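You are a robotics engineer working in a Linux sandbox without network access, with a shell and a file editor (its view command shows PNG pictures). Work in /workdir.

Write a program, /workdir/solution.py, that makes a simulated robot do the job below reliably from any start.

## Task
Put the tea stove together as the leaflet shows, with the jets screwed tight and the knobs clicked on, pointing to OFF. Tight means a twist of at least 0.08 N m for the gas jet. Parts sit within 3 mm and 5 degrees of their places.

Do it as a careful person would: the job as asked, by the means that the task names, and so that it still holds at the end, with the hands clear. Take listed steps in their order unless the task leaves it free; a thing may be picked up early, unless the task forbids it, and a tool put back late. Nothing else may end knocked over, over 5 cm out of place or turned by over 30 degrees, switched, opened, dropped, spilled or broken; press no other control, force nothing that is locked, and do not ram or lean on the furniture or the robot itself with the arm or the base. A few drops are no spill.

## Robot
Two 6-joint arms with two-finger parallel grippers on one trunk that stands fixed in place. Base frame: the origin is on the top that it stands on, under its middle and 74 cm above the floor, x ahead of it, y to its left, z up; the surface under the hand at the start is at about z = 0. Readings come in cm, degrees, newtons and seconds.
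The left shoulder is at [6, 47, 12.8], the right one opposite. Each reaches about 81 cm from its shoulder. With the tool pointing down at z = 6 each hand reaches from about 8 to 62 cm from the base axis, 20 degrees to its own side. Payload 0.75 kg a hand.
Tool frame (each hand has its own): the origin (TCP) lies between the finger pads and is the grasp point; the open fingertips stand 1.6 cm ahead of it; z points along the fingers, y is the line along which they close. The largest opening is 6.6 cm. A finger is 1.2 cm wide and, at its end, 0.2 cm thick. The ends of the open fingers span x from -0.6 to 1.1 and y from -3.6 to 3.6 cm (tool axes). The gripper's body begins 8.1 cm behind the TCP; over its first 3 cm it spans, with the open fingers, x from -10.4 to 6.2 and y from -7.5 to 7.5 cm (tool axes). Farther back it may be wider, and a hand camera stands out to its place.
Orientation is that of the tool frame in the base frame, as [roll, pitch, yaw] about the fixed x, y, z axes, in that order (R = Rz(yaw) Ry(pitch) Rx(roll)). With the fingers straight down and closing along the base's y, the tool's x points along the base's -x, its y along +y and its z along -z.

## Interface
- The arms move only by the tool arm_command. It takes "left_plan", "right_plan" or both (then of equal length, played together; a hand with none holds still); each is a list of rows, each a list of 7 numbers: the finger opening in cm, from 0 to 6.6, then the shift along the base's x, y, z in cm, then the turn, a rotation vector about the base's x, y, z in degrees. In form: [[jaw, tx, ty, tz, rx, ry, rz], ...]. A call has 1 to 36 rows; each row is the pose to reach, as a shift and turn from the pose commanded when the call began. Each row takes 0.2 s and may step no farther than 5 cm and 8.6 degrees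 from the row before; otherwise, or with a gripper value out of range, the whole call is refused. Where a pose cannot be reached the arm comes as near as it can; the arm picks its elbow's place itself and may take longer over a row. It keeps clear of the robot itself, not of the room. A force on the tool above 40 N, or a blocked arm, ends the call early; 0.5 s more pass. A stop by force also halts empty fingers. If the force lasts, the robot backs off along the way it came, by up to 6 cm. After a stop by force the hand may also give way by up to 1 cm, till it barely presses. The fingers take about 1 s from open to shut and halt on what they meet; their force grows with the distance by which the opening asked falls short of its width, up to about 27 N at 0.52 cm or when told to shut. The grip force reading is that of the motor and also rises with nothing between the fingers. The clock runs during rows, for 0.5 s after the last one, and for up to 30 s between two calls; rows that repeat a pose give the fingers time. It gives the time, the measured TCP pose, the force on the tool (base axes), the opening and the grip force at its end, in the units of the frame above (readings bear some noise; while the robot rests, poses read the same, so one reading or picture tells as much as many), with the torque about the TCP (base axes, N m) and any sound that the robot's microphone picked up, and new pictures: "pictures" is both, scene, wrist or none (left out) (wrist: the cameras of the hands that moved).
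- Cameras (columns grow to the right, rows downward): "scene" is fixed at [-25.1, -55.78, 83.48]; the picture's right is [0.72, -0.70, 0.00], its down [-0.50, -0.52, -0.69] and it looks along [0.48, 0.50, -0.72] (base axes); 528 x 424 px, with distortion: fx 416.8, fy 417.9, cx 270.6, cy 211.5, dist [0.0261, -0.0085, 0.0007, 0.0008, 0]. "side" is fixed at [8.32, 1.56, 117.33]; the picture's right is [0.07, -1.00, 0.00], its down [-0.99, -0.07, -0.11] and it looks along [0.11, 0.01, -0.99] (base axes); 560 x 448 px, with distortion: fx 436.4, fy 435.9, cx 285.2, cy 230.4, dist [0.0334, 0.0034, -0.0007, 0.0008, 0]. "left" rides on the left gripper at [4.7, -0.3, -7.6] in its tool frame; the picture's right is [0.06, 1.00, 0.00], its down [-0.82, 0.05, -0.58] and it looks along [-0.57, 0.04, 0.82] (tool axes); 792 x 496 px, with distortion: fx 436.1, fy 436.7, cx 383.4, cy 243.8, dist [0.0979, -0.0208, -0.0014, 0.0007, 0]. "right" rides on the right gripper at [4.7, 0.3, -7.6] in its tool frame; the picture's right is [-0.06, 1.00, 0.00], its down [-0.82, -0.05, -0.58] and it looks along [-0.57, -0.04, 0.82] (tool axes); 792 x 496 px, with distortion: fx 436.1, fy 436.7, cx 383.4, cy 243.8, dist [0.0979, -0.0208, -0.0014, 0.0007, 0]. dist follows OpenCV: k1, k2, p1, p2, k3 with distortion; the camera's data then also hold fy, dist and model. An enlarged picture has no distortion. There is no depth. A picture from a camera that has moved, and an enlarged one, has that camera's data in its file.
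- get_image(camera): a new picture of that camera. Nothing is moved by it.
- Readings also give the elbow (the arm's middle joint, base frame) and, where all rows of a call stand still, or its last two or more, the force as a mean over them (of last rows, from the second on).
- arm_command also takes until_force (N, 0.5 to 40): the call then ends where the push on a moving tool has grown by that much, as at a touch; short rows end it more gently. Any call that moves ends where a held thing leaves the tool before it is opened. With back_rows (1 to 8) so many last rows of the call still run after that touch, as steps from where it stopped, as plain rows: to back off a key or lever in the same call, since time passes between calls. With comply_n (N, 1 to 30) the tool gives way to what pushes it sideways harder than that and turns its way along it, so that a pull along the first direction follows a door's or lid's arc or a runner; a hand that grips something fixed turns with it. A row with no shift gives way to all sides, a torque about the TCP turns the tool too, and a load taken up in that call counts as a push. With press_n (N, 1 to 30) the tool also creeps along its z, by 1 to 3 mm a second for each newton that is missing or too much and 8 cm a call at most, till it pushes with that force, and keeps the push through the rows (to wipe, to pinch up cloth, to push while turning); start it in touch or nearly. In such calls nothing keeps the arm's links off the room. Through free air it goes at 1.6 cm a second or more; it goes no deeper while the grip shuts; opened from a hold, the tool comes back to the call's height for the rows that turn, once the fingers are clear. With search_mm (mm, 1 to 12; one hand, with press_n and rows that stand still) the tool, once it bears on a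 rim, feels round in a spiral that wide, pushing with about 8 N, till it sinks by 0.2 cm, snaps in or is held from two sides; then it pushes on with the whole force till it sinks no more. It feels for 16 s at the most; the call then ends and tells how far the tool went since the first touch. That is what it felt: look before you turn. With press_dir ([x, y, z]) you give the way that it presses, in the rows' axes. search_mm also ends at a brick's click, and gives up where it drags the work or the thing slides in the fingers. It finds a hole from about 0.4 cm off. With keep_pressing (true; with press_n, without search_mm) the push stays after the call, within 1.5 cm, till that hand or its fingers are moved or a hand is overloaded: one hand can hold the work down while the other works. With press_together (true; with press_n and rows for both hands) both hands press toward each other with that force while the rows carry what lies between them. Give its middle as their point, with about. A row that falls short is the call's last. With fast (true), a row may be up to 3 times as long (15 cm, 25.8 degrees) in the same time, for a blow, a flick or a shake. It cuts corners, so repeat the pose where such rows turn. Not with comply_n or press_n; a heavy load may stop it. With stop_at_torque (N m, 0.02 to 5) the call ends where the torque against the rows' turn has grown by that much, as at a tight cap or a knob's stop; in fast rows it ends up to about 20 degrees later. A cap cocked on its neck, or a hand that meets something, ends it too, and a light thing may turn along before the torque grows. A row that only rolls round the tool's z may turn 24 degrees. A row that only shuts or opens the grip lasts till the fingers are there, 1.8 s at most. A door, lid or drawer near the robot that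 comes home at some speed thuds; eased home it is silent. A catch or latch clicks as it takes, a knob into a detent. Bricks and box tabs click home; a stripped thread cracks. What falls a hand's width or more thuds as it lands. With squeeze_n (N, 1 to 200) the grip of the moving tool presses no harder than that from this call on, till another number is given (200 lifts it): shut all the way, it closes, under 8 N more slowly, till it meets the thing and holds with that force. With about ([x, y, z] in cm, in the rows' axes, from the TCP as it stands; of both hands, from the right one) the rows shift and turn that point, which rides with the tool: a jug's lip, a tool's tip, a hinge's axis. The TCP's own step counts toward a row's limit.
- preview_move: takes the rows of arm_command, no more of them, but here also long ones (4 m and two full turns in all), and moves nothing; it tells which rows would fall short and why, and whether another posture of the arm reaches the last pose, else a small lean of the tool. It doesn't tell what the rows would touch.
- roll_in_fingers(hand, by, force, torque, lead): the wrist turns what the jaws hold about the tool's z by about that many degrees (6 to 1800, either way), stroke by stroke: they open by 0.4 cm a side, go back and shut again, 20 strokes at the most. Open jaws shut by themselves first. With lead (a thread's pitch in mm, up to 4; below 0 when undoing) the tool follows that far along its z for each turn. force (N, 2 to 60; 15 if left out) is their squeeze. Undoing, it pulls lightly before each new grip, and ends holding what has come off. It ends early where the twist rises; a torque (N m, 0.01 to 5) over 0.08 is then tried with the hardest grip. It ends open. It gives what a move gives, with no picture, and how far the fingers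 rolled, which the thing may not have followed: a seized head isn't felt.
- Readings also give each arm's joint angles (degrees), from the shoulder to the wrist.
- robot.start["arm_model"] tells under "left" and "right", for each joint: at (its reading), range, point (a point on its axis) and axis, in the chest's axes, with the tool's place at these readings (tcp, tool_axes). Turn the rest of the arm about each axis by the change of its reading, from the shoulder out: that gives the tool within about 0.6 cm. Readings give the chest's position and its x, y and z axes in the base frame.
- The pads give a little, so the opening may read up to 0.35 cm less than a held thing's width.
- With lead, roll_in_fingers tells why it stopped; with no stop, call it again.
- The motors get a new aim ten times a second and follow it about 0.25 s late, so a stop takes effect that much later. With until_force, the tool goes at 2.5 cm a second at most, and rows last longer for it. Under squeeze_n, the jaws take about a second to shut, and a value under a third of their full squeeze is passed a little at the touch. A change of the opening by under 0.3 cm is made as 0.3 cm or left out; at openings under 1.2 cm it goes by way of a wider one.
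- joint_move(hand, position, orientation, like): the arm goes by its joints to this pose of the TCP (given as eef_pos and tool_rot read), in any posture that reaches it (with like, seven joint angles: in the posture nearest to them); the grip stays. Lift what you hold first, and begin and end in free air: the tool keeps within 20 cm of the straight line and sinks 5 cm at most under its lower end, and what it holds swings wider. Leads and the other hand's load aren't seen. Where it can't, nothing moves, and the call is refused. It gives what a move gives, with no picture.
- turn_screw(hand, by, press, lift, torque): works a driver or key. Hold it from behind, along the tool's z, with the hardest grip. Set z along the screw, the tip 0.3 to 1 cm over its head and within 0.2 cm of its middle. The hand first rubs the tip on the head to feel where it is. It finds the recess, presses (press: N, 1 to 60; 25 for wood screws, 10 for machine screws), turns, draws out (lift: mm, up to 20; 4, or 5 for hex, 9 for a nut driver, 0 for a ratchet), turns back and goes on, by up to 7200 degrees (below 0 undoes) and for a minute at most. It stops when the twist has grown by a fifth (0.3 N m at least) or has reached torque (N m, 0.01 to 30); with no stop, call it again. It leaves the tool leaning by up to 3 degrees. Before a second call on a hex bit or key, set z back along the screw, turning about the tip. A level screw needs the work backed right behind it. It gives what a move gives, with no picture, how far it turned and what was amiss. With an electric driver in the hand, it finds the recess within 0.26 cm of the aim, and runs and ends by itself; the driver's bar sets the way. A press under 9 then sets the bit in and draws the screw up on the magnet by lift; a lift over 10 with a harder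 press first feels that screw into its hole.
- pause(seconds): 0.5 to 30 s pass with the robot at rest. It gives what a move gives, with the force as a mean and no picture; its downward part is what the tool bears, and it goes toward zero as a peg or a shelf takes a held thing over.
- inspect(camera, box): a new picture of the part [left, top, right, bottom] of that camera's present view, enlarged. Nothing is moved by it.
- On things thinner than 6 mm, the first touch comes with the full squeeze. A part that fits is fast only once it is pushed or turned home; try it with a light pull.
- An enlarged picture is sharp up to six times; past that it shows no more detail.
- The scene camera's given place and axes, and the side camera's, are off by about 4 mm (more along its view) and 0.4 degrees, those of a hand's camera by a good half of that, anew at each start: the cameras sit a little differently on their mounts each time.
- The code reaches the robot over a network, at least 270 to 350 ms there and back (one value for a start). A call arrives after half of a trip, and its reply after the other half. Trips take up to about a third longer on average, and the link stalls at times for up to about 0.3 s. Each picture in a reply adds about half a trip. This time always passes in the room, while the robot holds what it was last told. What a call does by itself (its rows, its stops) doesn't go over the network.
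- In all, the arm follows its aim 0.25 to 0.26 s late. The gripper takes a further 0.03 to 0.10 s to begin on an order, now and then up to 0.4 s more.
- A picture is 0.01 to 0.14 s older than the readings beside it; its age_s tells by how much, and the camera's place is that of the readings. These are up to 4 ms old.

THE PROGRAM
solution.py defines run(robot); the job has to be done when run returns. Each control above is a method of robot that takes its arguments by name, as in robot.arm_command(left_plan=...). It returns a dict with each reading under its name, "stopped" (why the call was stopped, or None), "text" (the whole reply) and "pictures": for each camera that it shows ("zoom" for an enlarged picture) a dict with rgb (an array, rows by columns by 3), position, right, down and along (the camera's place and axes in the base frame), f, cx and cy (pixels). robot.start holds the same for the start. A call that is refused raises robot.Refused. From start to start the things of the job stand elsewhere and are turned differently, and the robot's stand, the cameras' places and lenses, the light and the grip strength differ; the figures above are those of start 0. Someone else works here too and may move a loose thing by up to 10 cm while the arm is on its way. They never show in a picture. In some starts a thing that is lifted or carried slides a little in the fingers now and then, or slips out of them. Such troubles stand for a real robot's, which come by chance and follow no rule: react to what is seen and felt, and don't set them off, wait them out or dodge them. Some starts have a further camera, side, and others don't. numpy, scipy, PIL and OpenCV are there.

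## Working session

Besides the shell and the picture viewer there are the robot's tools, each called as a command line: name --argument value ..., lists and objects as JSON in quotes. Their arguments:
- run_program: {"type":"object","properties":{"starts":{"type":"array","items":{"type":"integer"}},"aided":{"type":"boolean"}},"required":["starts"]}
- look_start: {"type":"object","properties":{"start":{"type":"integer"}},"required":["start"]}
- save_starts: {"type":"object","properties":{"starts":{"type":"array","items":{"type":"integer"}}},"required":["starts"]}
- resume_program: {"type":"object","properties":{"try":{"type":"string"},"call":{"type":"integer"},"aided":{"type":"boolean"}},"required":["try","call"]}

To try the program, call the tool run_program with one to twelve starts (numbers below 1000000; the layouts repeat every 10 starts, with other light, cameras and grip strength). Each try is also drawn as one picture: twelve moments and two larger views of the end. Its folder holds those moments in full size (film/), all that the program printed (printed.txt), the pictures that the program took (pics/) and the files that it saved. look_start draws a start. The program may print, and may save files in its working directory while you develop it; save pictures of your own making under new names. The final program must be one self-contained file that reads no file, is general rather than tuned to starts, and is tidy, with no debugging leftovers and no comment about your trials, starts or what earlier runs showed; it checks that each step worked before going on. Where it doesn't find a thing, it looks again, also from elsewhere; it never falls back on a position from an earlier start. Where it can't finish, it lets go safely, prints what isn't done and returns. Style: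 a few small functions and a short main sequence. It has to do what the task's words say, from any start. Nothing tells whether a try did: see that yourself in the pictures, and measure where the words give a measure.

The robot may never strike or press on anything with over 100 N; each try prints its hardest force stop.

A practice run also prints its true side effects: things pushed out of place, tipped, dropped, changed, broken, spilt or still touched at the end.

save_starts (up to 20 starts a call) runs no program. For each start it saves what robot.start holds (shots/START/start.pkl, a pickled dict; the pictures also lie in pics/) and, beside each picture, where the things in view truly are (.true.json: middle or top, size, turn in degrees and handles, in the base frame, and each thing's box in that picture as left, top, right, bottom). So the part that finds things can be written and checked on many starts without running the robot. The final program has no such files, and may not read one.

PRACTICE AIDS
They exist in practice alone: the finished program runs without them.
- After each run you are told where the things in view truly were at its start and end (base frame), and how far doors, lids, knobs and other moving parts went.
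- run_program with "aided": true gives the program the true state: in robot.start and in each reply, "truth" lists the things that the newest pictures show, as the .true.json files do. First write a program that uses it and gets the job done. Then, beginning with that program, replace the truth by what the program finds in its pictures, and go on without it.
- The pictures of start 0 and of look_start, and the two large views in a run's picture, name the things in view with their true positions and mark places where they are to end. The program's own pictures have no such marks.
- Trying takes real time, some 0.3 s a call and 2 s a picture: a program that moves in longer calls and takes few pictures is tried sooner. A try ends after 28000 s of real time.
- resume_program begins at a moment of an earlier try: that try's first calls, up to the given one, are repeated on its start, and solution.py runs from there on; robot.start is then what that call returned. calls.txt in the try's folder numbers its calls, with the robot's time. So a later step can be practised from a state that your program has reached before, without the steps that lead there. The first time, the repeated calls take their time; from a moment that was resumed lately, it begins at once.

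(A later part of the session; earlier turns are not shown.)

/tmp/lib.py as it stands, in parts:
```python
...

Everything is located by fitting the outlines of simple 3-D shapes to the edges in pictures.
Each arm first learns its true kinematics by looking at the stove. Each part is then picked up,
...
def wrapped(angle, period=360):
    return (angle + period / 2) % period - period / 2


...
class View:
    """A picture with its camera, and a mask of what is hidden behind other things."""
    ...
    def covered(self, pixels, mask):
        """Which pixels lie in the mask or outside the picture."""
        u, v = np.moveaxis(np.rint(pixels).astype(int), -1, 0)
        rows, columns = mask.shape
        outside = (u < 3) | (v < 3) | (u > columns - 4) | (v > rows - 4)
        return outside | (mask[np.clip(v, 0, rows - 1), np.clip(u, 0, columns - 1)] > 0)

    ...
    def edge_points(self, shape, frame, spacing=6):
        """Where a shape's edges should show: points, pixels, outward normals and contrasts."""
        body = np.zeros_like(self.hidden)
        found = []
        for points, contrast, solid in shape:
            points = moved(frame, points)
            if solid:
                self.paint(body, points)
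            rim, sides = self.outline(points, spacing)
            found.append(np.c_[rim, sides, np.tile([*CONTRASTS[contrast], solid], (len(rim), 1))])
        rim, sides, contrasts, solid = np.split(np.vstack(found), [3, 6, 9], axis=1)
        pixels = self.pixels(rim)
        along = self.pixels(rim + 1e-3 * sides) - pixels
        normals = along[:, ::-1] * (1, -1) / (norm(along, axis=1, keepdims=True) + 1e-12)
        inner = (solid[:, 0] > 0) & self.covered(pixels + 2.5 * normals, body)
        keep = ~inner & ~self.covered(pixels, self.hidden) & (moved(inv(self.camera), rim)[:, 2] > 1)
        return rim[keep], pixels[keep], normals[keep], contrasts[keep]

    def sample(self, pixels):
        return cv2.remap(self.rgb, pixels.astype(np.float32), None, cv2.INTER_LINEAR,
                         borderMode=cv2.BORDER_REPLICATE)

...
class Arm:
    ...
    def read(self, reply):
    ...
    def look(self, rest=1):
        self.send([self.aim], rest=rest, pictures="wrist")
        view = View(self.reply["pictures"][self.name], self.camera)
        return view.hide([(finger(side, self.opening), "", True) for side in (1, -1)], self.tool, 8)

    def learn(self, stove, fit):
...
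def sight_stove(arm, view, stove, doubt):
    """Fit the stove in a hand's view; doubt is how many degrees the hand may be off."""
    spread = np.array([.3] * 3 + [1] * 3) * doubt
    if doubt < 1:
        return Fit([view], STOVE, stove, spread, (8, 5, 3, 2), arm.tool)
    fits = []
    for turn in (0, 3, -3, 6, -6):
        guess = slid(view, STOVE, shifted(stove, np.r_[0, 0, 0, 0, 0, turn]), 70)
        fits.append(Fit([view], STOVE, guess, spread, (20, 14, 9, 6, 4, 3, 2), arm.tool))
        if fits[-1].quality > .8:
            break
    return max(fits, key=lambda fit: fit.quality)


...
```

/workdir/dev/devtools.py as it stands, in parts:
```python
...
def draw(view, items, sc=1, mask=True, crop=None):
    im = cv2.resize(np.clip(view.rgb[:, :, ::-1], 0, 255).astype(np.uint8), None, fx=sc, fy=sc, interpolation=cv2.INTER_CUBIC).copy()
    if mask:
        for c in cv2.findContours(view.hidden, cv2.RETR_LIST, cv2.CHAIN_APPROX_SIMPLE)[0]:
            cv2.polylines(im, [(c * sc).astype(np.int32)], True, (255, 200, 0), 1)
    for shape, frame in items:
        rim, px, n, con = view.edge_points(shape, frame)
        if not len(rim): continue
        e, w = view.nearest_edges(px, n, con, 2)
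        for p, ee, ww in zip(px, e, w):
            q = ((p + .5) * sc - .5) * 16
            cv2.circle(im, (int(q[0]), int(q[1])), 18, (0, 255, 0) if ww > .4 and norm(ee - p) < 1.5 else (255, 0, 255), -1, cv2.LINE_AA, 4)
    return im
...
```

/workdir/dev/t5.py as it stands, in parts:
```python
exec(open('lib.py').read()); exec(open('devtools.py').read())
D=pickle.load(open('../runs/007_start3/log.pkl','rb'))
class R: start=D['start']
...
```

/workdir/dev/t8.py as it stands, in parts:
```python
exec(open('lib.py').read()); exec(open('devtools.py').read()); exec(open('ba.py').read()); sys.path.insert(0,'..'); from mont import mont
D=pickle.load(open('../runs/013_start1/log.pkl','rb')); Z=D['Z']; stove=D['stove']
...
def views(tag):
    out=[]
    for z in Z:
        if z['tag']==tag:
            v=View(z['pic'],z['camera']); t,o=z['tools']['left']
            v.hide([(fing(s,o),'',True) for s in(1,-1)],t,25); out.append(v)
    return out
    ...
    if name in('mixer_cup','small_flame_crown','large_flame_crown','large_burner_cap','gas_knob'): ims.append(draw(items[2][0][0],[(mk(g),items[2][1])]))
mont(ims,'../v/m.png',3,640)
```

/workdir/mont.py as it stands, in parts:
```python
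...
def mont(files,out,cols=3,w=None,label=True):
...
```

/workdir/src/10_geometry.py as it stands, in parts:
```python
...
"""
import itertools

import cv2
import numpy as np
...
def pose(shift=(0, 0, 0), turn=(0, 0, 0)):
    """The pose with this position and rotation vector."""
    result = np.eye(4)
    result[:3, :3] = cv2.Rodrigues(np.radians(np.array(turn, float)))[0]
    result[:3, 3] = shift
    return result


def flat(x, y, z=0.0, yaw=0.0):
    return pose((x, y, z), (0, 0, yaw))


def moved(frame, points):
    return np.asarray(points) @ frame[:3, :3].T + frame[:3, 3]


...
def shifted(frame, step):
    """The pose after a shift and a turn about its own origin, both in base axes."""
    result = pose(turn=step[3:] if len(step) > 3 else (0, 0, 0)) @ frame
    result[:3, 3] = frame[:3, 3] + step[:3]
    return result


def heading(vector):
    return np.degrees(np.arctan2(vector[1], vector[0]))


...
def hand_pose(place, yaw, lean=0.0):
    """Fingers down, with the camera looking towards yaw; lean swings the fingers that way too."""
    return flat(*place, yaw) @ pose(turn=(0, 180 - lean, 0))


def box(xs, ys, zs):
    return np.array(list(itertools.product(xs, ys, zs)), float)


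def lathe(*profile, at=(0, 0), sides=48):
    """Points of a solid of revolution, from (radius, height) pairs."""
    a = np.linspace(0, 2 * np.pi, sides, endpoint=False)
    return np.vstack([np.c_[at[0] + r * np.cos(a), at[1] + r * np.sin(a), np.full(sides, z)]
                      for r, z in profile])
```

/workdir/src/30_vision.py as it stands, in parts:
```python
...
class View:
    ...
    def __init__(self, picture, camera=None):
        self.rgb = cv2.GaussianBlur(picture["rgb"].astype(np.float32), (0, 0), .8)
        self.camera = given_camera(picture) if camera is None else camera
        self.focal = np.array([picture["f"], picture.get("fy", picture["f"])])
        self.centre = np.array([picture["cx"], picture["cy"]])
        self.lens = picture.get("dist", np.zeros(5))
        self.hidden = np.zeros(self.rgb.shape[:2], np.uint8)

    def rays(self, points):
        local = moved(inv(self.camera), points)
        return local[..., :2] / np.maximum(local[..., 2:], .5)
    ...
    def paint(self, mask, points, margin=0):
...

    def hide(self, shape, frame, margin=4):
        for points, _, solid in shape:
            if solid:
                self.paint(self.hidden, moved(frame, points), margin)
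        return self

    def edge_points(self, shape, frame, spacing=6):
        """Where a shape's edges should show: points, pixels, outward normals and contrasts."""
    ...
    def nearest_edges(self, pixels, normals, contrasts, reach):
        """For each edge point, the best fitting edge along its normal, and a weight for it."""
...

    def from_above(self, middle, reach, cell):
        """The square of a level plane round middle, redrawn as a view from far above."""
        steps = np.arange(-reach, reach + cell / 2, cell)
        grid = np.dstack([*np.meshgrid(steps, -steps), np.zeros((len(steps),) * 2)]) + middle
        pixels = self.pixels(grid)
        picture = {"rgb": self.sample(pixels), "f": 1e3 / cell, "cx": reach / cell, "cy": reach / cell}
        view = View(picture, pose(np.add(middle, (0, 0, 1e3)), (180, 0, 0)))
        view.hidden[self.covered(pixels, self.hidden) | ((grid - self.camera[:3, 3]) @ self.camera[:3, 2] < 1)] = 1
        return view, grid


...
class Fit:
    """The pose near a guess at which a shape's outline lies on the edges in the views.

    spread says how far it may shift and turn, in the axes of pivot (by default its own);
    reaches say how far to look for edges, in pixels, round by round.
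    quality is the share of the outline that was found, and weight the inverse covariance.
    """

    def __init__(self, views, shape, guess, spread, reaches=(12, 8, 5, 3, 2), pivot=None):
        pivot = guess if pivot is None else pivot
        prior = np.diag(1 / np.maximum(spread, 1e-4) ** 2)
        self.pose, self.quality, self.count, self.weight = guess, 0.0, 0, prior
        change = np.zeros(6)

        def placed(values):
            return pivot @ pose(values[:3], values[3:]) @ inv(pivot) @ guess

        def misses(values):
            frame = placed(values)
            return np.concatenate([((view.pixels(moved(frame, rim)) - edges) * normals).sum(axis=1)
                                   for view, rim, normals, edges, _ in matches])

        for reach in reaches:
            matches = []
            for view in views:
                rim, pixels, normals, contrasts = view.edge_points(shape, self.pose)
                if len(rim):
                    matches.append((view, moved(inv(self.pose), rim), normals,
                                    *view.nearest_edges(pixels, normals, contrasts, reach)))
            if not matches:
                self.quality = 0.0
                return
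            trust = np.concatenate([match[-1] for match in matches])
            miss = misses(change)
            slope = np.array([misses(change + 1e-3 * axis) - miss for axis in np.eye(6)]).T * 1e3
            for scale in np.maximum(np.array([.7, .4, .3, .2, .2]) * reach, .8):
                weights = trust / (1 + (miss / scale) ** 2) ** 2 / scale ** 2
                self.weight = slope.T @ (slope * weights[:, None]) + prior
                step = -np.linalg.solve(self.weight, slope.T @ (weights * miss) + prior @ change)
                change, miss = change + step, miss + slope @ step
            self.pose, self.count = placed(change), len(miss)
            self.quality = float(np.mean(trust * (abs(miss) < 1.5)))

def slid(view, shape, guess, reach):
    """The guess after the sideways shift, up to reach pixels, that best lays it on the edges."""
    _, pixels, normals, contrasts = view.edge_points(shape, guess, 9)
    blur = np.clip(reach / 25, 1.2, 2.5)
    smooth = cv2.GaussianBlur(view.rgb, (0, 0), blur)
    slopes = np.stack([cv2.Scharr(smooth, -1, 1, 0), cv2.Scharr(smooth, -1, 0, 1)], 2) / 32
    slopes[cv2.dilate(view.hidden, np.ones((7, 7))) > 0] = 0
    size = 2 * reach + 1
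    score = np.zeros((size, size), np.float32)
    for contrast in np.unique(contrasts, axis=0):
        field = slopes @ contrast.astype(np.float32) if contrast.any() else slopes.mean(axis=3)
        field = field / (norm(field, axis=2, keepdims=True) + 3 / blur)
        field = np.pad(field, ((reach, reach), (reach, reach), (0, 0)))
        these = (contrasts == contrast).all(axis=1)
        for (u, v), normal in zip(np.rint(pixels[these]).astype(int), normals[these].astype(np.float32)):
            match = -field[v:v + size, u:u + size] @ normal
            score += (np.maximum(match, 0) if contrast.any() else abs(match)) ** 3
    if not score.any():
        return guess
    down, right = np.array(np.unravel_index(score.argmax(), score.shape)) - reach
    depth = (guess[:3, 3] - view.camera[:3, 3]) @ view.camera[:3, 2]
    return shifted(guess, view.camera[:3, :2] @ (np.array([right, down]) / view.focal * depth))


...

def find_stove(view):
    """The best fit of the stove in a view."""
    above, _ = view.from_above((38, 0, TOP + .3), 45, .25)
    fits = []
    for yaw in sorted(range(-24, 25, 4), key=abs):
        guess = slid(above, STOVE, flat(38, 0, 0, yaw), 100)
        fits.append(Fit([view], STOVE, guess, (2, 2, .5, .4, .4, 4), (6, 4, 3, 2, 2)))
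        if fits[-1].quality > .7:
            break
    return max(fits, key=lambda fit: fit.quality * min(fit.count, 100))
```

View /workdir/v/m.png

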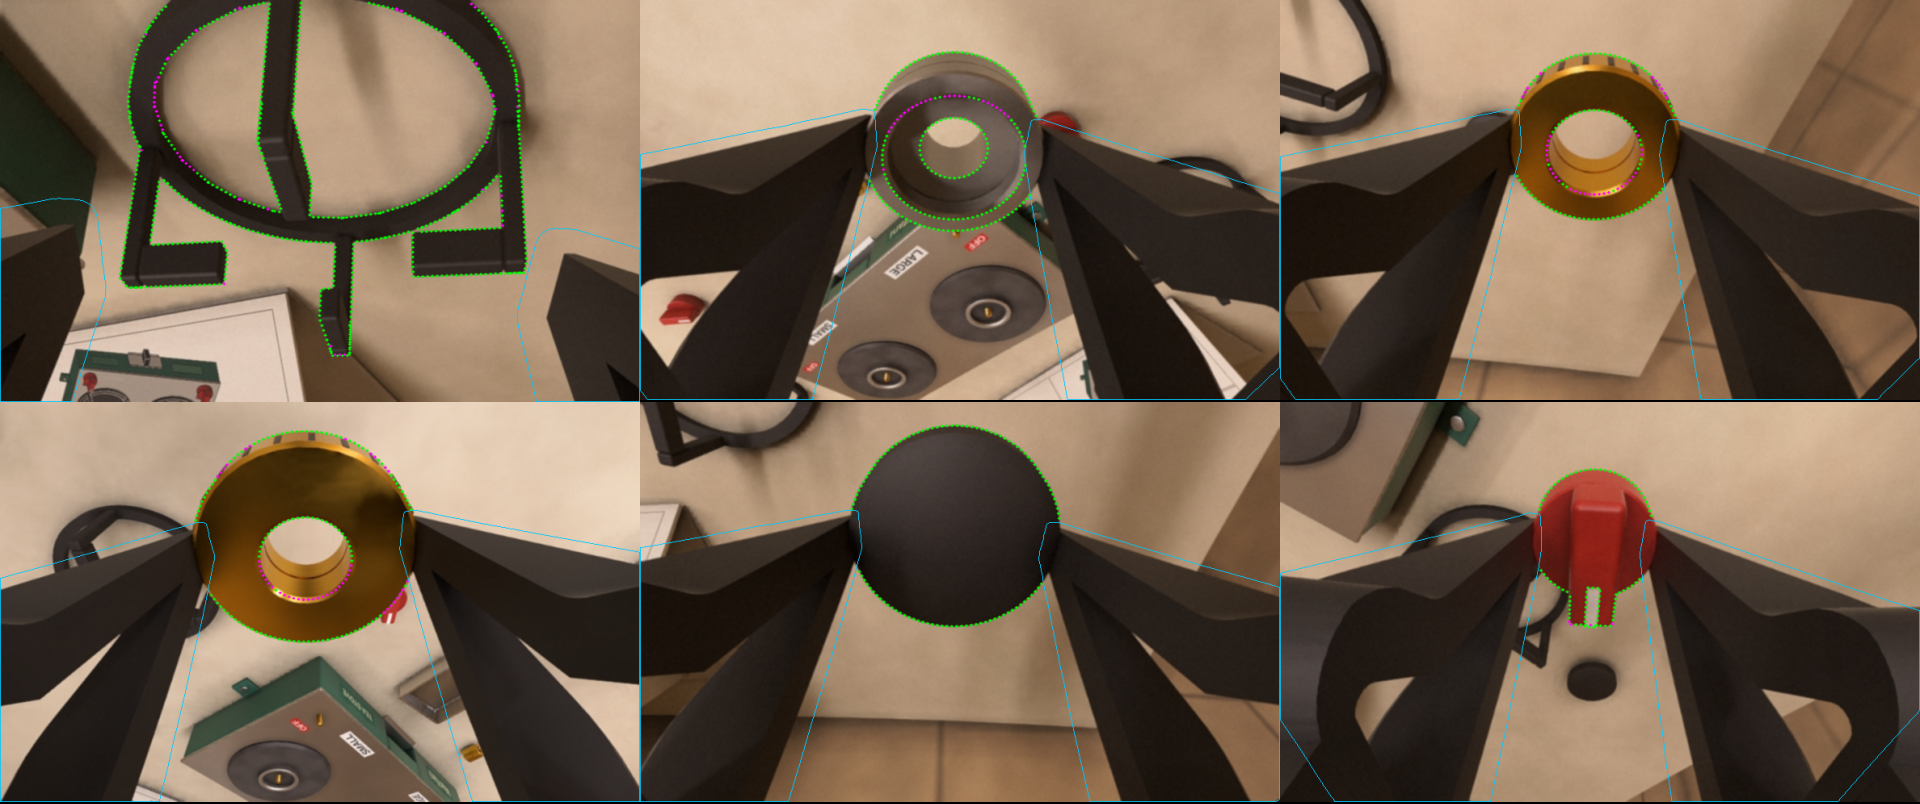

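```bash
cd /workdir && python3 - <<'E'
s=open('src/10_geometry.py').read()
s=s.replace("import itertools\n","import itertools\nfrom dataclasses import dataclass\n")
s=s.replace('''def heading(vector):''','''def raised(frame, height):
    return pose((0, 0, height)) @ frame


def apart(first, second):
    """The level distance between two poses."""
    return norm(first[:2, 3] - second[:2, 3])


def heading(vector):''')
open('src/10_geometry.py','w').write(s)
E
cat > src/20_shapes.py <<'E'
# ---------------------------------------------------------------- shapes
# A shape is a list of convex pieces (points, contrast, solid). Contrast names what the inside
# has more of than the outside. Solid pieces merge into one outline; the others are markings.

CONTRASTS = {"dark": (-.33, -.33, -.33), "light": (.33, .33, .33), "red": (1, -1, 0),
             "brass": (.5, .5, -1), "any": (0, 0, 0)}
TOP, PLATE = 5.0, 5.52  # heights of the stove's top and of its drip plates
BURNERS = {"large": (2.4, 8.5), "small": (2.4, -8.5)}
SPINDLES = {"large": (-7.6, 14), "small": (-7.6, -14)}
FINGERTIP = 1.68


def stove_shape():
    pieces = [(box((-10.04, 10.04), (-17.06, 17.06), (TOP - .22, TOP - .03)), "any", False)]
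    for size, side in (("large", 1), ("small", -1)):
        burner, spindle = BURNERS[size], SPINDLES[size]
        pieces += [
            (lathe((6.12, TOP), (6.12, TOP + .2), (5.83, PLATE), at=burner), "dark", False),
            (lathe((2.35, PLATE + .51), at=burner), "light", False),
            (lathe((.29, PLATE), (.29, PLATE + .6), (.17, PLATE + .8), at=burner, sides=16), "brass", False),
            (lathe((.28, TOP), (.28, TOP + 1.1), (.18, TOP + 1.2), at=spindle, sides=16), "brass", False),
            (box((-5.5, -4.5), (12.8 * side, 15.2 * side), [TOP + .02]), "red", False),
            (box((-8.7, -7.3), (5 * side, 10 * side), [TOP + .02]), "light", False)]
    return pieces


def support_shape():
    ring = lathe((6.25, 0), (6.25, .8), (7, 0), (7, .8)).reshape(4, 48, 3)
    pieces = [np.roll(ring, -k, axis=1)[:, :3].reshape(-1, 3) for k in range(0, 48, 2)]
    for turn in range(0, 360, 90):
        pieces += [moved(flat(0, 0, 0, turn), box(xs, (-.36, .36), (low, 6.58)))
                   for xs, low in (((6.33, 6.97), .1), ((3.33, 6.9), 5.3))]
    return [(points, "dark", True) for points in pieces]


def fingers(opening):
    """The shape of the fingers in the tool's frame."""
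    y = opening / 2 - .05
    hull = np.vstack([box((-.15, .9), (y, y + .25), [1.7]), box((-2.7, 2.3), (y + .3, y + 2.7), [-4.5])])
    return [(hull * (1, side, 1), "dark", True) for side in (1, -1)]


def hand_points(opening):
    """Points all over the fingers, and over the rail, camera and housings behind them."""
    finger = np.linspace(*np.split(fingers(opening)[0][0], 2), 6).reshape(-1, 3)
    body = [box((-2, 2), np.linspace(-7.7, 7.7, 9), [-7.1]), box([5.2], (-1, 1), [-7.2]), box([6.3], (-1, 1), [-8.4]),
            box((-10.4, -8), (-2.3, 0, 2.3), [-9.5]), box([-11.5], (-2.3, 2.3), (-12, -14)),
            box((-4, 4), (-3, 3), (-12, -16, -21))]
    return np.vstack([finger, finger * (1, -1, 1)]), np.vstack(body)


STOVE = stove_shape()
STOVE_BODY = [(box((-10.9, 10.1), (-17.1, 17.1), (0, TOP + .3)), "any", True)]


# ---------------------------------------------------------------- parts

@dataclass(eq=False)
class Kind:
    """A kind of part, in a frame with its origin at the foot and z up."""
    name: str
    shape: list
    bulk: list     # upright cylinders (x, y, top, radius) that contain it
    cue: tuple     # to spot it: a map, its ring there, a ring round that, and the height at which it shows
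    turns: int     # how often it looks the same in a full turn
    width: float   # between the fingers
    entry: float   # how deep it goes into its seat
    seating: list  # tool poses in which it can be put into its seat
    carrying: list  # further tool poses, for moving it about the table


@dataclass(eq=False)
class Part:
    kind: Kind
    pose: np.ndarray
    quality: float = 1.0


def grasps(point, depth, leans, yaws=(0,), ahead=.3):
    """Tool poses with a point between the pads, depth behind the fingertips."""
    return [hand_pose(point, yaw, lean) @ pose((-ahead, 0, depth - FINGERTIP + .005 * -abs(lean)))
            for lean in leans for yaw in yaws]


def round_kind(name, shape, radius, top, cue, entry, hold, depth):
    return Kind(name, shape, [(0, 0, top, radius)], cue, 24, 2 * radius, entry,
                grasps((0, 0, hold), depth, (0, 15)), grasps((0, 0, hold), depth, (-20, 30, 42)))


def crown_kind(size, r, depth):
    shape = [(lathe((1.56, 0), (1.68, .12), (1.68, .8)), "brass", True),
             (lathe((r - .08, .8), (r, .88), (r, 1.9), (r - .1, 2)), "brass", True), (lathe((1.24, 2)), "any", False)]
    return round_kind(size + " flame crown", shape, r, 2, ("brass", 1.3, r, r + 1, r + 2, 1.6), .8, 1.35, depth)


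def cap_kind(size, r):
    shape = [(lathe((r, .6), (r, 1.5), (r - .45, 1.8)), "dark", True)]
    return round_kind(size + " burner cap", shape, r, 1.8, ("dark", 0, r - .2, r + 1, r + 2, 1.1), .6, 1.1, .5)


JET = Kind("gas jet", [(lathe((.73, 0), (.8, .07), (.8, 2), (.37, 2.31), sides=24), "brass", True)],
           [(0, 0, 2.3, 1), (0, 0, .8, 1)], ("brass", 0, .8, 1.9, 2.7, .8), 24, 1.6, .2,
           grasps((0, 0, 1.55), .7, [0], ahead=.1),
           grasps((0, 0, 1.25), .6, (48, -42)) + grasps((0, 0, 1.1), .95, (90, -90, 70, -110)))
CUP = round_kind("mixer cup", [(lathe((1.64, 0), (1.79, .15), (2.35, 1.3), (2.35, 2.9), (2.27, 3)), "any", True),
                               (lathe((1.86, 2.95)), "any", False), (lathe((.95, 2.13)), "any", False)],
                 2.35, 3, ("edges", .6, 2.4, 3.8, 4.8, 2.3), .5, 2, .9)
CROWNS = {"large": crown_kind("large", 2.92, .8), "small": crown_kind("small", 2.22, .55)}
CAPS = {"large": cap_kind("large", 2.8), "small": cap_kind("small", 2.15)}
SUPPORT = Kind("pan support", support_shape(),
               [(0, 0, .8, 7)] + [(r * x, r * y, 6.6, .6) for r in (3.8, 5.1, 6.4) for x, y in ((1, 0), (0, 1), (-1, 0), (0, -1))],
               ("dark", 6.3, 6.9, 7.7, 8.7, .4), 4, .72, .5,
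               grasps((-6.1, 0, 5.9), 1.3, (0, 15)), grasps((-6.1, 0, 5.9), 1.3, (-15, 30)))
KNOB = Kind("gas knob", [(lathe((1.67, 0), (1.67, 1.2)), "red", True), (box((-1.62, 1.62), (-.57, .57), (1.2, 2.58)), "red", True),
                         (box((.41, 1.64), (-.16, .16), [2.61]), "light", False)],
            [(0, 0, 2.6, 1.7)], ("red", 0, 1.5, 2.6, 3.4, 1.2), 1, 1.18, 1.2,
            grasps((0, 0, 1.9), .62, [0], (0, 180)), grasps((0, 0, 1.9), .5, (-20, 20, 42), (0, 180)))
PAN = Kind("spill pan", [(box((0, 9.05), (-3.29, 3.29), (0, 1.8)), "any", True), (box((-.31, 0), (-4, 4), (0, 2.6)), "any", True),
                         (box((-2.73, -.31), (-.55, .55), (.3, 2.5)), "dark", True)],
           [(x, y, 2.6, 1.9) for x in (1, 4.5, 7.7) for y in (-2.2, 2.2)] + [(-1.5, 0, 2.6, 1.3)],
           ("dark", 0, .7, 2.2, 3, 1.6), 1, 1.1, 9.05,
           grasps((-1.7, 0, 1.5), .8, (15, 25)), grasps((-1.7, 0, 1.5), .8, (0, -15), (0, 180)))
KINDS = [SUPPORT, *CAPS.values(), *CROWNS.values(), KNOB, JET, PAN, CUP]


def lying(x, y, yaw):
    """The pose of a jet that lies on its side, with its tip towards yaw."""
    return flat(x, y, .8, yaw) @ pose((-1.15, 0, 0), (0, 90, 0))


E
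python3 - <<'E'
s=open('/workdir/src/30_vision.py').read()
a=s.index("def slid("); b=s.index("def find_stove")
s=s[:a]+'''def slid(view, shape, guess, reach):
    """How well the guess can be laid on the edges by a shift of up to reach pixels, and the pose then."""
    _, pixels, normals, contrasts = view.edge_points(shape, guess, 5 if reach < 30 else 9)
    size = 2 * reach + 1
    score = np.zeros((size, size), np.float32)
    for contrast in np.unique(contrasts, axis=0):
        field = view.slopes(tuple(contrast), reach)
        these = (contrasts == contrast).all(axis=1)
        for (u, v), normal in zip(np.rint(pixels[these]).astype(int), normals[these].astype(np.float32)):
            match = -field[v:v + size, u:u + size] @ normal
            match = np.maximum(match, 0) if contrast.any() else abs(match)
            score += match * match * match
    if not score.any():
        return 0, guess
    down, right = np.array(np.unravel_index(score.argmax(), score.shape)) - reach
    depth = (guess[:3, 3] - view.camera[:3, 3]) @ view.camera[:3, 2]
    shift = view.camera[:3, :2] @ (np.array([right, down]) / view.focal * depth)
    return score.max() / len(pixels), shifted(guess, shift)


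'''+s[b:]
s=s.replace("guess = slid(above, STOVE, flat(38, 0, 0, yaw), 100)","guess = slid(above, STOVE, flat(38, 0, 0, yaw), 100)[1]")
s=s.replace('''        self.hidden = np.zeros(self.rgb.shape[:2], np.uint8)

''','''        self.hidden = np.zeros(self.rgb.shape[:2], np.uint8)
        self.fields = {}

''')
s=s.replace('''    def from_above(self''','''    def slopes(self, contrast, reach):
        """The directions in which a contrast grows, as near unit vectors at edges, with a border of reach."""
        if (contrast, reach) not in self.fields:
            blur = np.clip(reach / 25, 1.2, 2.5)
            smooth = cv2.GaussianBlur(self.rgb @ np.float32(contrast if any(contrast) else CONTRASTS["light"]), (0, 0), blur)
            field = np.dstack([cv2.Scharr(smooth, -1, 1, 0), cv2.Scharr(smooth, -1, 0, 1)]) / 32
            field[cv2.dilate(self.hidden, np.ones((7, 7))) > 0] = 0
            field /= norm(field, axis=2, keepdims=True) + 3 / blur
            self.fields[contrast, reach] = np.pad(field, ((reach, reach), (reach, reach), (0, 0)))
        return self.fields[contrast, reach]

    def on_level(self, points, height):
        """Where the rays from the camera through these points meet a level plane."""
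        eye = self.camera[:3, 3]
        return eye + (points - eye) * (height - eye[2]) / (points[..., 2:] - eye[2])

    def from_above(self''')
s=s.replace('''    def hide(self, shape, frame, margin=4):
        for points, _, solid in shape:
            if solid:
                self.paint(self.hidden, moved(frame, points), margin)
        return self
''','''    def without(self, things, margin=4):
        """A copy of the view in which these (shape, pose) pairs hide what lies behind them."""
        view = copy.copy(self)
        view.hidden, view.fields = self.hidden.copy(), {}
        for shape, frame in things:
            for points, _, solid in shape:
                if solid and moved(inv(self.camera) @ frame, points)[:, 2].max() > 1:
                    view.paint(view.hidden, moved(frame, points), margin)
        return view
''')
s=s.replace("""    quality is the share of the outline that was found, and weight the inverse covariance.
    \"\"\"

    def __init__(self, views, shape""","""    quality is the share of the visible outline that was found, count the number of points on it,
    and weight the inverse covariance.
    \"\"\"

    def __init__(self, view, shape""")
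a=s.index("        def misses(values):"); b=s.index("            miss = misses(change)")
s=s[:a]+'''        def misses(values):
            return ((view.pixels(moved(placed(values), rim)) - edges) * normals).sum(axis=1)

        for reach in reaches:
            rim, pixels, normals, contrasts = view.edge_points(shape, self.pose)
            if len(rim) < 6:
                self.quality, self.count = 0.0, 0
                return
            rim = moved(inv(self.pose), rim)
            edges, trust = view.nearest_edges(pixels, normals, contrasts, reach)
'''+s[b:]
s=s.replace("Fit([view],","Fit(view,").replace("on the edges in the views.","on the edges in a view.")
s=s.rstrip()+'''


def cue_maps(above):
    """For a view of the table from above: how red, brassy, dark and rich in edges each spot is."""
    seen = above.hidden == 0
    red, green, blue = np.moveaxis(above.rgb + 10, 2, 0)
    bright = (red + green + blue) / 3
    coarse = np.where(seen, bright, np.percentile(bright[seen], 60))[::4, ::4]
    table = cv2.resize(cv2.medianBlur(np.clip(coarse, 0, 255).astype(np.uint8), 21), bright.shape).astype(np.float32)
    redness, yellowness = (red - green) / (red + green), (green - blue) / (green + blue)
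    maps = {"red": (redness - np.median(redness[seen]) - .1 - np.maximum(yellowness - .25, 0)) / .15,
            "brass": (yellowness - np.median(yellowness[seen]) - .1) / .15,
            "dark": (.65 - bright / table) / .2,
            "edges": (abs(cv2.Laplacian(np.log(bright), -1)) - .005) / .03}
    maps = {name: np.clip(values, 0, 1).astype(np.float32) for name, values in maps.items()}
    maps["dark"] *= 1 - np.maximum(maps["red"], maps["brass"])
    return maps


def ring_mean(values, seen, inner, outer, cell):
    """The mean of a map over the seen part of a ring round each cell, and the share that is seen."""
    n = int(outer / cell) + 1
    radius = np.hypot(*np.mgrid[-n:n + 1, -n:n + 1]) * cell
    kernel = ((radius >= inner) & (radius <= outer)).astype(np.float32)
    share = cv2.filter2D(seen.astype(np.float32), -1, kernel / kernel.sum())
    return cv2.filter2D(values * seen, -1, kernel / kernel.sum()) / np.maximum(share, 1e-3), share


def fit_resting(view, kind, guess, reaches=(8, 5, 3, 2)):
    """Fit a part that rests on a level surface."""
    return Fit(view, kind.shape, guess, (1, 1, .15, .3, .3, 10), reaches, flat(*moved(guess, (0, 0, 1))))


def fit_spotted(view, kind, x, y):
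    """Fit a part on the table, near the place where its cue showed, however it is turned."""
    if kind is JET:
        guesses = [lying(x, y, yaw) for yaw in range(0, 360, 20)] + [flat(x, y)]
    elif kind is PAN:
        guesses = [flat(x, y, 0, yaw) @ flat(1.5, 0) for yaw in range(0, 360, 6)]
    else:
        guesses = [flat(x, y, 0, yaw) for yaw in range(0, 360 // kind.turns, 6 if kind is SUPPORT else 15)]
    reach = int(view.focal[0] / norm(view.camera[:3, 3] - (x, y, 0)) * .8) + 1
    fits = []
    for score, best in sorted((slid(view, kind.shape, guess, reach) + (guess,) for guess in guesses), key=lambda s: -s[0])[:3]:
        pass
    return fits


'''
open('/workdir/src/30_vision.py','w').write(s)
s=open('/workdir/src/30_vision.py').read()
a=s.index("    fits = []\n    for score, best in")
s=s[:a]+'''    ranked = sorted((slid(view, kind.shape, guess, reach) for guess in guesses), key=lambda pair: -pair[0])
    fits = [fit_resting(view, kind, guess, (5, 3, 2, 2)) for _, guess in ranked[:3]]
    return max(fits, key=lambda fit: fit.quality)


def spot_parts(view, kinds=KINDS):
    """The parts that rest on the table in plain sight."""
    ahead = view.camera[:3, 3] + 20 * view.camera[:3, 2]
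    above, grid = view.from_above((*ahead[:2], 1.2), 34, .2)
    if (above.hidden == 0).sum() < 500:
        return []
    maps, found = cue_maps(above), []
    for kind in kinds:
        name, *rings, height = kind.cue
        seen = above.without([(part.kind.shape, part.pose) for part in found], 4).hidden == 0
        inside, share = ring_mean(maps[name], seen, *rings[:2], .2)
        score = (inside - ring_mean(maps[name], seen, *rings[2:], .2)[0]) * (share > .6)
        peaks = (score >= cv2.dilate(score, np.ones((11, 11)))) & (score > .25)
        for x, y, _ in view.on_level(grid[peaks][np.argsort(-score[peaks])[:3]], height):
            fit = fit_spotted(view, kind, x, y)
            whole = len(view.uncovered().edge_points(kind.shape, fit.pose)[0])
            if fit.quality > .6 and fit.count > .7 * whole and abs(resting_height(kind, fit.pose)) < .45:
                found.append(Part(kind, fit.pose, fit.quality * fit.count / whole))
    return found


'''
open('/workdir/src/30_vision.py','w').write(s)
E
sed -i 's/^import itertools/import copy\nimport itertools/' src/10_geometry.py
```

```text
(no output)
```

```bash
cd /workdir && python3 - <<'E'
s=open('src/30_vision.py').read()
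s=s.replace('''        """Where a shape's edges should show: points, pixels, outward normals and contrasts."""''','''        """Where a shape's edges should show: points, pixels, outward normals, contrasts, and the share in sight."""''')
s=s.replace('''        inner = (solid[:, 0] > 0) & self.covered(pixels + 2.5 * normals, body)
''','''        inner = (solid[:, 0] > 0) & self.covered(pixels + 2.5 * normals, body) & self.covered(pixels + 2.5 * normals, 1 - body).__invert__()
''')
a=s.index("        inner = (solid"); b=s.index("    def sample")
s=s[:a]+'''        inner = (solid[:, 0] > 0) & ~self.covered(pixels + 2.5 * normals, 1 - body)
        keep = ~inner & ~self.covered(pixels, self.hidden) & (moved(inv(self.camera), rim)[:, 2] > 1)
        return rim[keep], pixels[keep], normals[keep], contrasts[keep], keep.sum() / max(1, (~inner).sum())

'''+s[b:]
s=s.replace("rim, pixels, normals, contrasts = view.edge_points(shape, self.pose)","rim, pixels, normals, contrasts, self.share = view.edge_points(shape, self.pose)")
s=s.replace("_, pixels, normals, contrasts = view.edge_points(shape, guess, 5","_, pixels, normals, contrasts, _ = view.edge_points(shape, guess, 5")
s=s.replace("""    quality is the share of the visible outline that was found, count the number of points on it,
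    and weight the inverse covariance.""","""    share tells how much of the outline is in sight, count how many points that makes, quality
    how much of that lies on edges; weight is the inverse covariance.""")
s=s.replace("""            whole = len(view.uncovered().edge_points(kind.shape, fit.pose)[0])
            if fit.quality > .6 and fit.count > .7 * whole and abs(resting_height(kind, fit.pose)) < .45:
                found.append(Part(kind, fit.pose, fit.quality * fit.count / whole))
""","""            if fit.quality > .6 and fit.share > .7 and abs(lowest(kind.shape, fit.pose)) < .45:
                found.append(Part(kind, fit.pose, fit.quality * fit.share))
""")
s=s.replace("return score.max() / len(pixels), shifted","return score.max() / (len(pixels) + 5), shifted")
open('src/30_vision.py','w').write(s)
s=open('src/20_shapes.py').read()
s=s.replace('''shape = [(lathe((r, .6), (r, 1.5), (r - .45, 1.8)), "dark", True)]''','''shape = [(lathe((1, 0), (1.14, .6), sides=16), "dark", True), (lathe((r, .6), (r, 1.5), (r - .45, 1.8)), "dark", True)]''')
s=s.replace('''STOVE = stove_shape()''','''def lowest(shape, frame):
    return min(moved(frame, points)[:, 2].min() for points, _, _ in shape)


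STOVE = stove_shape()''')
open('src/20_shapes.py','w').write(s)
s=open('src/40_arm.py').read()
s=s.replace('''        view = View(self.reply["pictures"][self.name], self.camera)
        return view.hide([(finger(side, self.opening), "", True) for side in (1, -1)], self.tool, 8)
''','''        return View(self.reply["pictures"][self.name], self.camera).without([(fingers(self.opening), self.tool)], 5)
''')
open('src/40_arm.py','w').write(s)
s=open('src/50_calib.py').read()
s=s.replace("Fit([view],","Fit(view,").replace("0, 0, 0, 0, 0, turn]), 70)","0, 0, 0, 0, 0, turn]), 70)[1]")
open('src/50_calib.py','w').write(s)
s=open('dev/devtools.py').read()
s=s.replace("rim, px, n, con = view","rim, px, n, con, _ = view")
open('dev/devtools.py','w').write(s)
E
./build.sh dev/devtools.py; cd dev; cat > t9.py <<'E'
exec(open('lib.py').read()); exec(open('devtools.py').read()); sys.path.insert(0,'..'); from mont import mont
import time
D=pickle.load(open('../runs/007_start3/log.pkl','rb')); stove=D['stove']
th={}
for f in glob.glob('../shots/3/pics/*.true.json'):
    for t in json.load(open(f))['things']: th[tuple(t['centre'])]=t
ims=[]
for l in D['log']:
    if l['tag']=='survey' and l['r']['pictures']:
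        cam=raised(l['camera'],-.2); tool=raised(l['tool'],-.2)
        v=View(l['r']['pictures'][l['arm']],cam).without([(fingers(6.6),tool),(STOVE_BODY,stove)],5)
        t0=time.time(); P=spot_parts(v); out=[]
        for p in P:
            c=moved(p.pose,(3.17,0,0) if p.kind is PAN else (0,0,1.15)); t=min(th.values(),key=lambda t:norm(np.subtract(t['centre'][:2],c[:2])))
            d=norm(np.subtract(t['centre'][:2],c[:2])); yaw=heading(p.pose[:,2] if p.kind is JET else p.pose[:,0])
            e={'gas jet':wrapped(yaw-t['yaw']-180),'gas knob':wrapped(yaw-t['yaw']-90),'spill pan':wrapped(yaw-t['yaw']-90),'pan support':wrapped(yaw-t['yaw']-45,90)}.get(p.kind.name,0)
            out.append('%s%s %.2f d%.1f y%.0f'%('' if t['name']==p.kind.name and d<1.5 else 'FALSE ',''.join(w[:2] for w in p.kind.name.split()),p.quality,d,e))
        print('%.1fs'%(time.time()-t0),' | '.join(out)); ims.append(draw(v,[(p.kind.shape,p.pose) for p in P]))
mont(ims[:6]+ims[7:13],'../v/m.png',3,640)
E
python3 t9.py
```

```text
1.4s labuca 1.00 d0.4 y0 | labuca 1.00 d0.4 y0 | labuca 1.00 d0.4 y0 | laflcr 0.94 d0.2 y0 | gakn 0.97 d0.3 y-1 | sppa 0.90 d0.5 y0 | micu 0.86 d0.3 y0
1.3s labuca 0.81 d0.3 y0 | labuca 0.81 d0.3 y0 | labuca 0.81 d0.3 y0 | gaje 1.00 d0.3 y-2 | sppa 0.92 d0.5 y-1
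1.3s pasu 0.75 d0.3 y-0 | smflcr 0.72 d0.3 y0 | gakn 0.96 d0.5 y1 | gaje 1.00 d0.3 y1 | micu 0.89 d0.2 y0
1.3s gakn 1.00 d0.5 y-0
0.8s 
0.6s micu 0.94 d0.4 y0
0.6s 
0.9s labuca 1.00 d0.5 y0 | labuca 1.00 d0.5 y0 | labuca 1.00 d0.5 y0 | smflcr 0.96 d0.5 y0 | gaje 1.00 d0.4 y-2
1.2s labuca 0.91 d0.5 y0 | labuca 0.91 d0.4 y0 | labuca 0.91 d0.4 y0 | gakn 0.92 d0.4 y-1 | sppa 0.92 d0.5 y-1
0.8s FALSE labuca 0.74 d0.7 y0 | FALSE labuca 0.76 d0.7 y0 | gakn 0.97 d0.4 y-0 | gaje 0.75 d0.4 y2
1.0s labuca 0.95 d0.3 y0 | FALSE smbuca 0.61 d15.2 y0 | gakn 1.00 d0.4 y-2 | FALSE sppa 0.61 d10.3 y132
1.0s pasu 0.88 d0.4 y1 | FALSE labuca 0.50 d24.9 y0
1.0s pasu 0.98 d0.4 y0 | gaje 0.72 d0.3 y180 | micu 0.91 d0.5 y0
0.5s 
```

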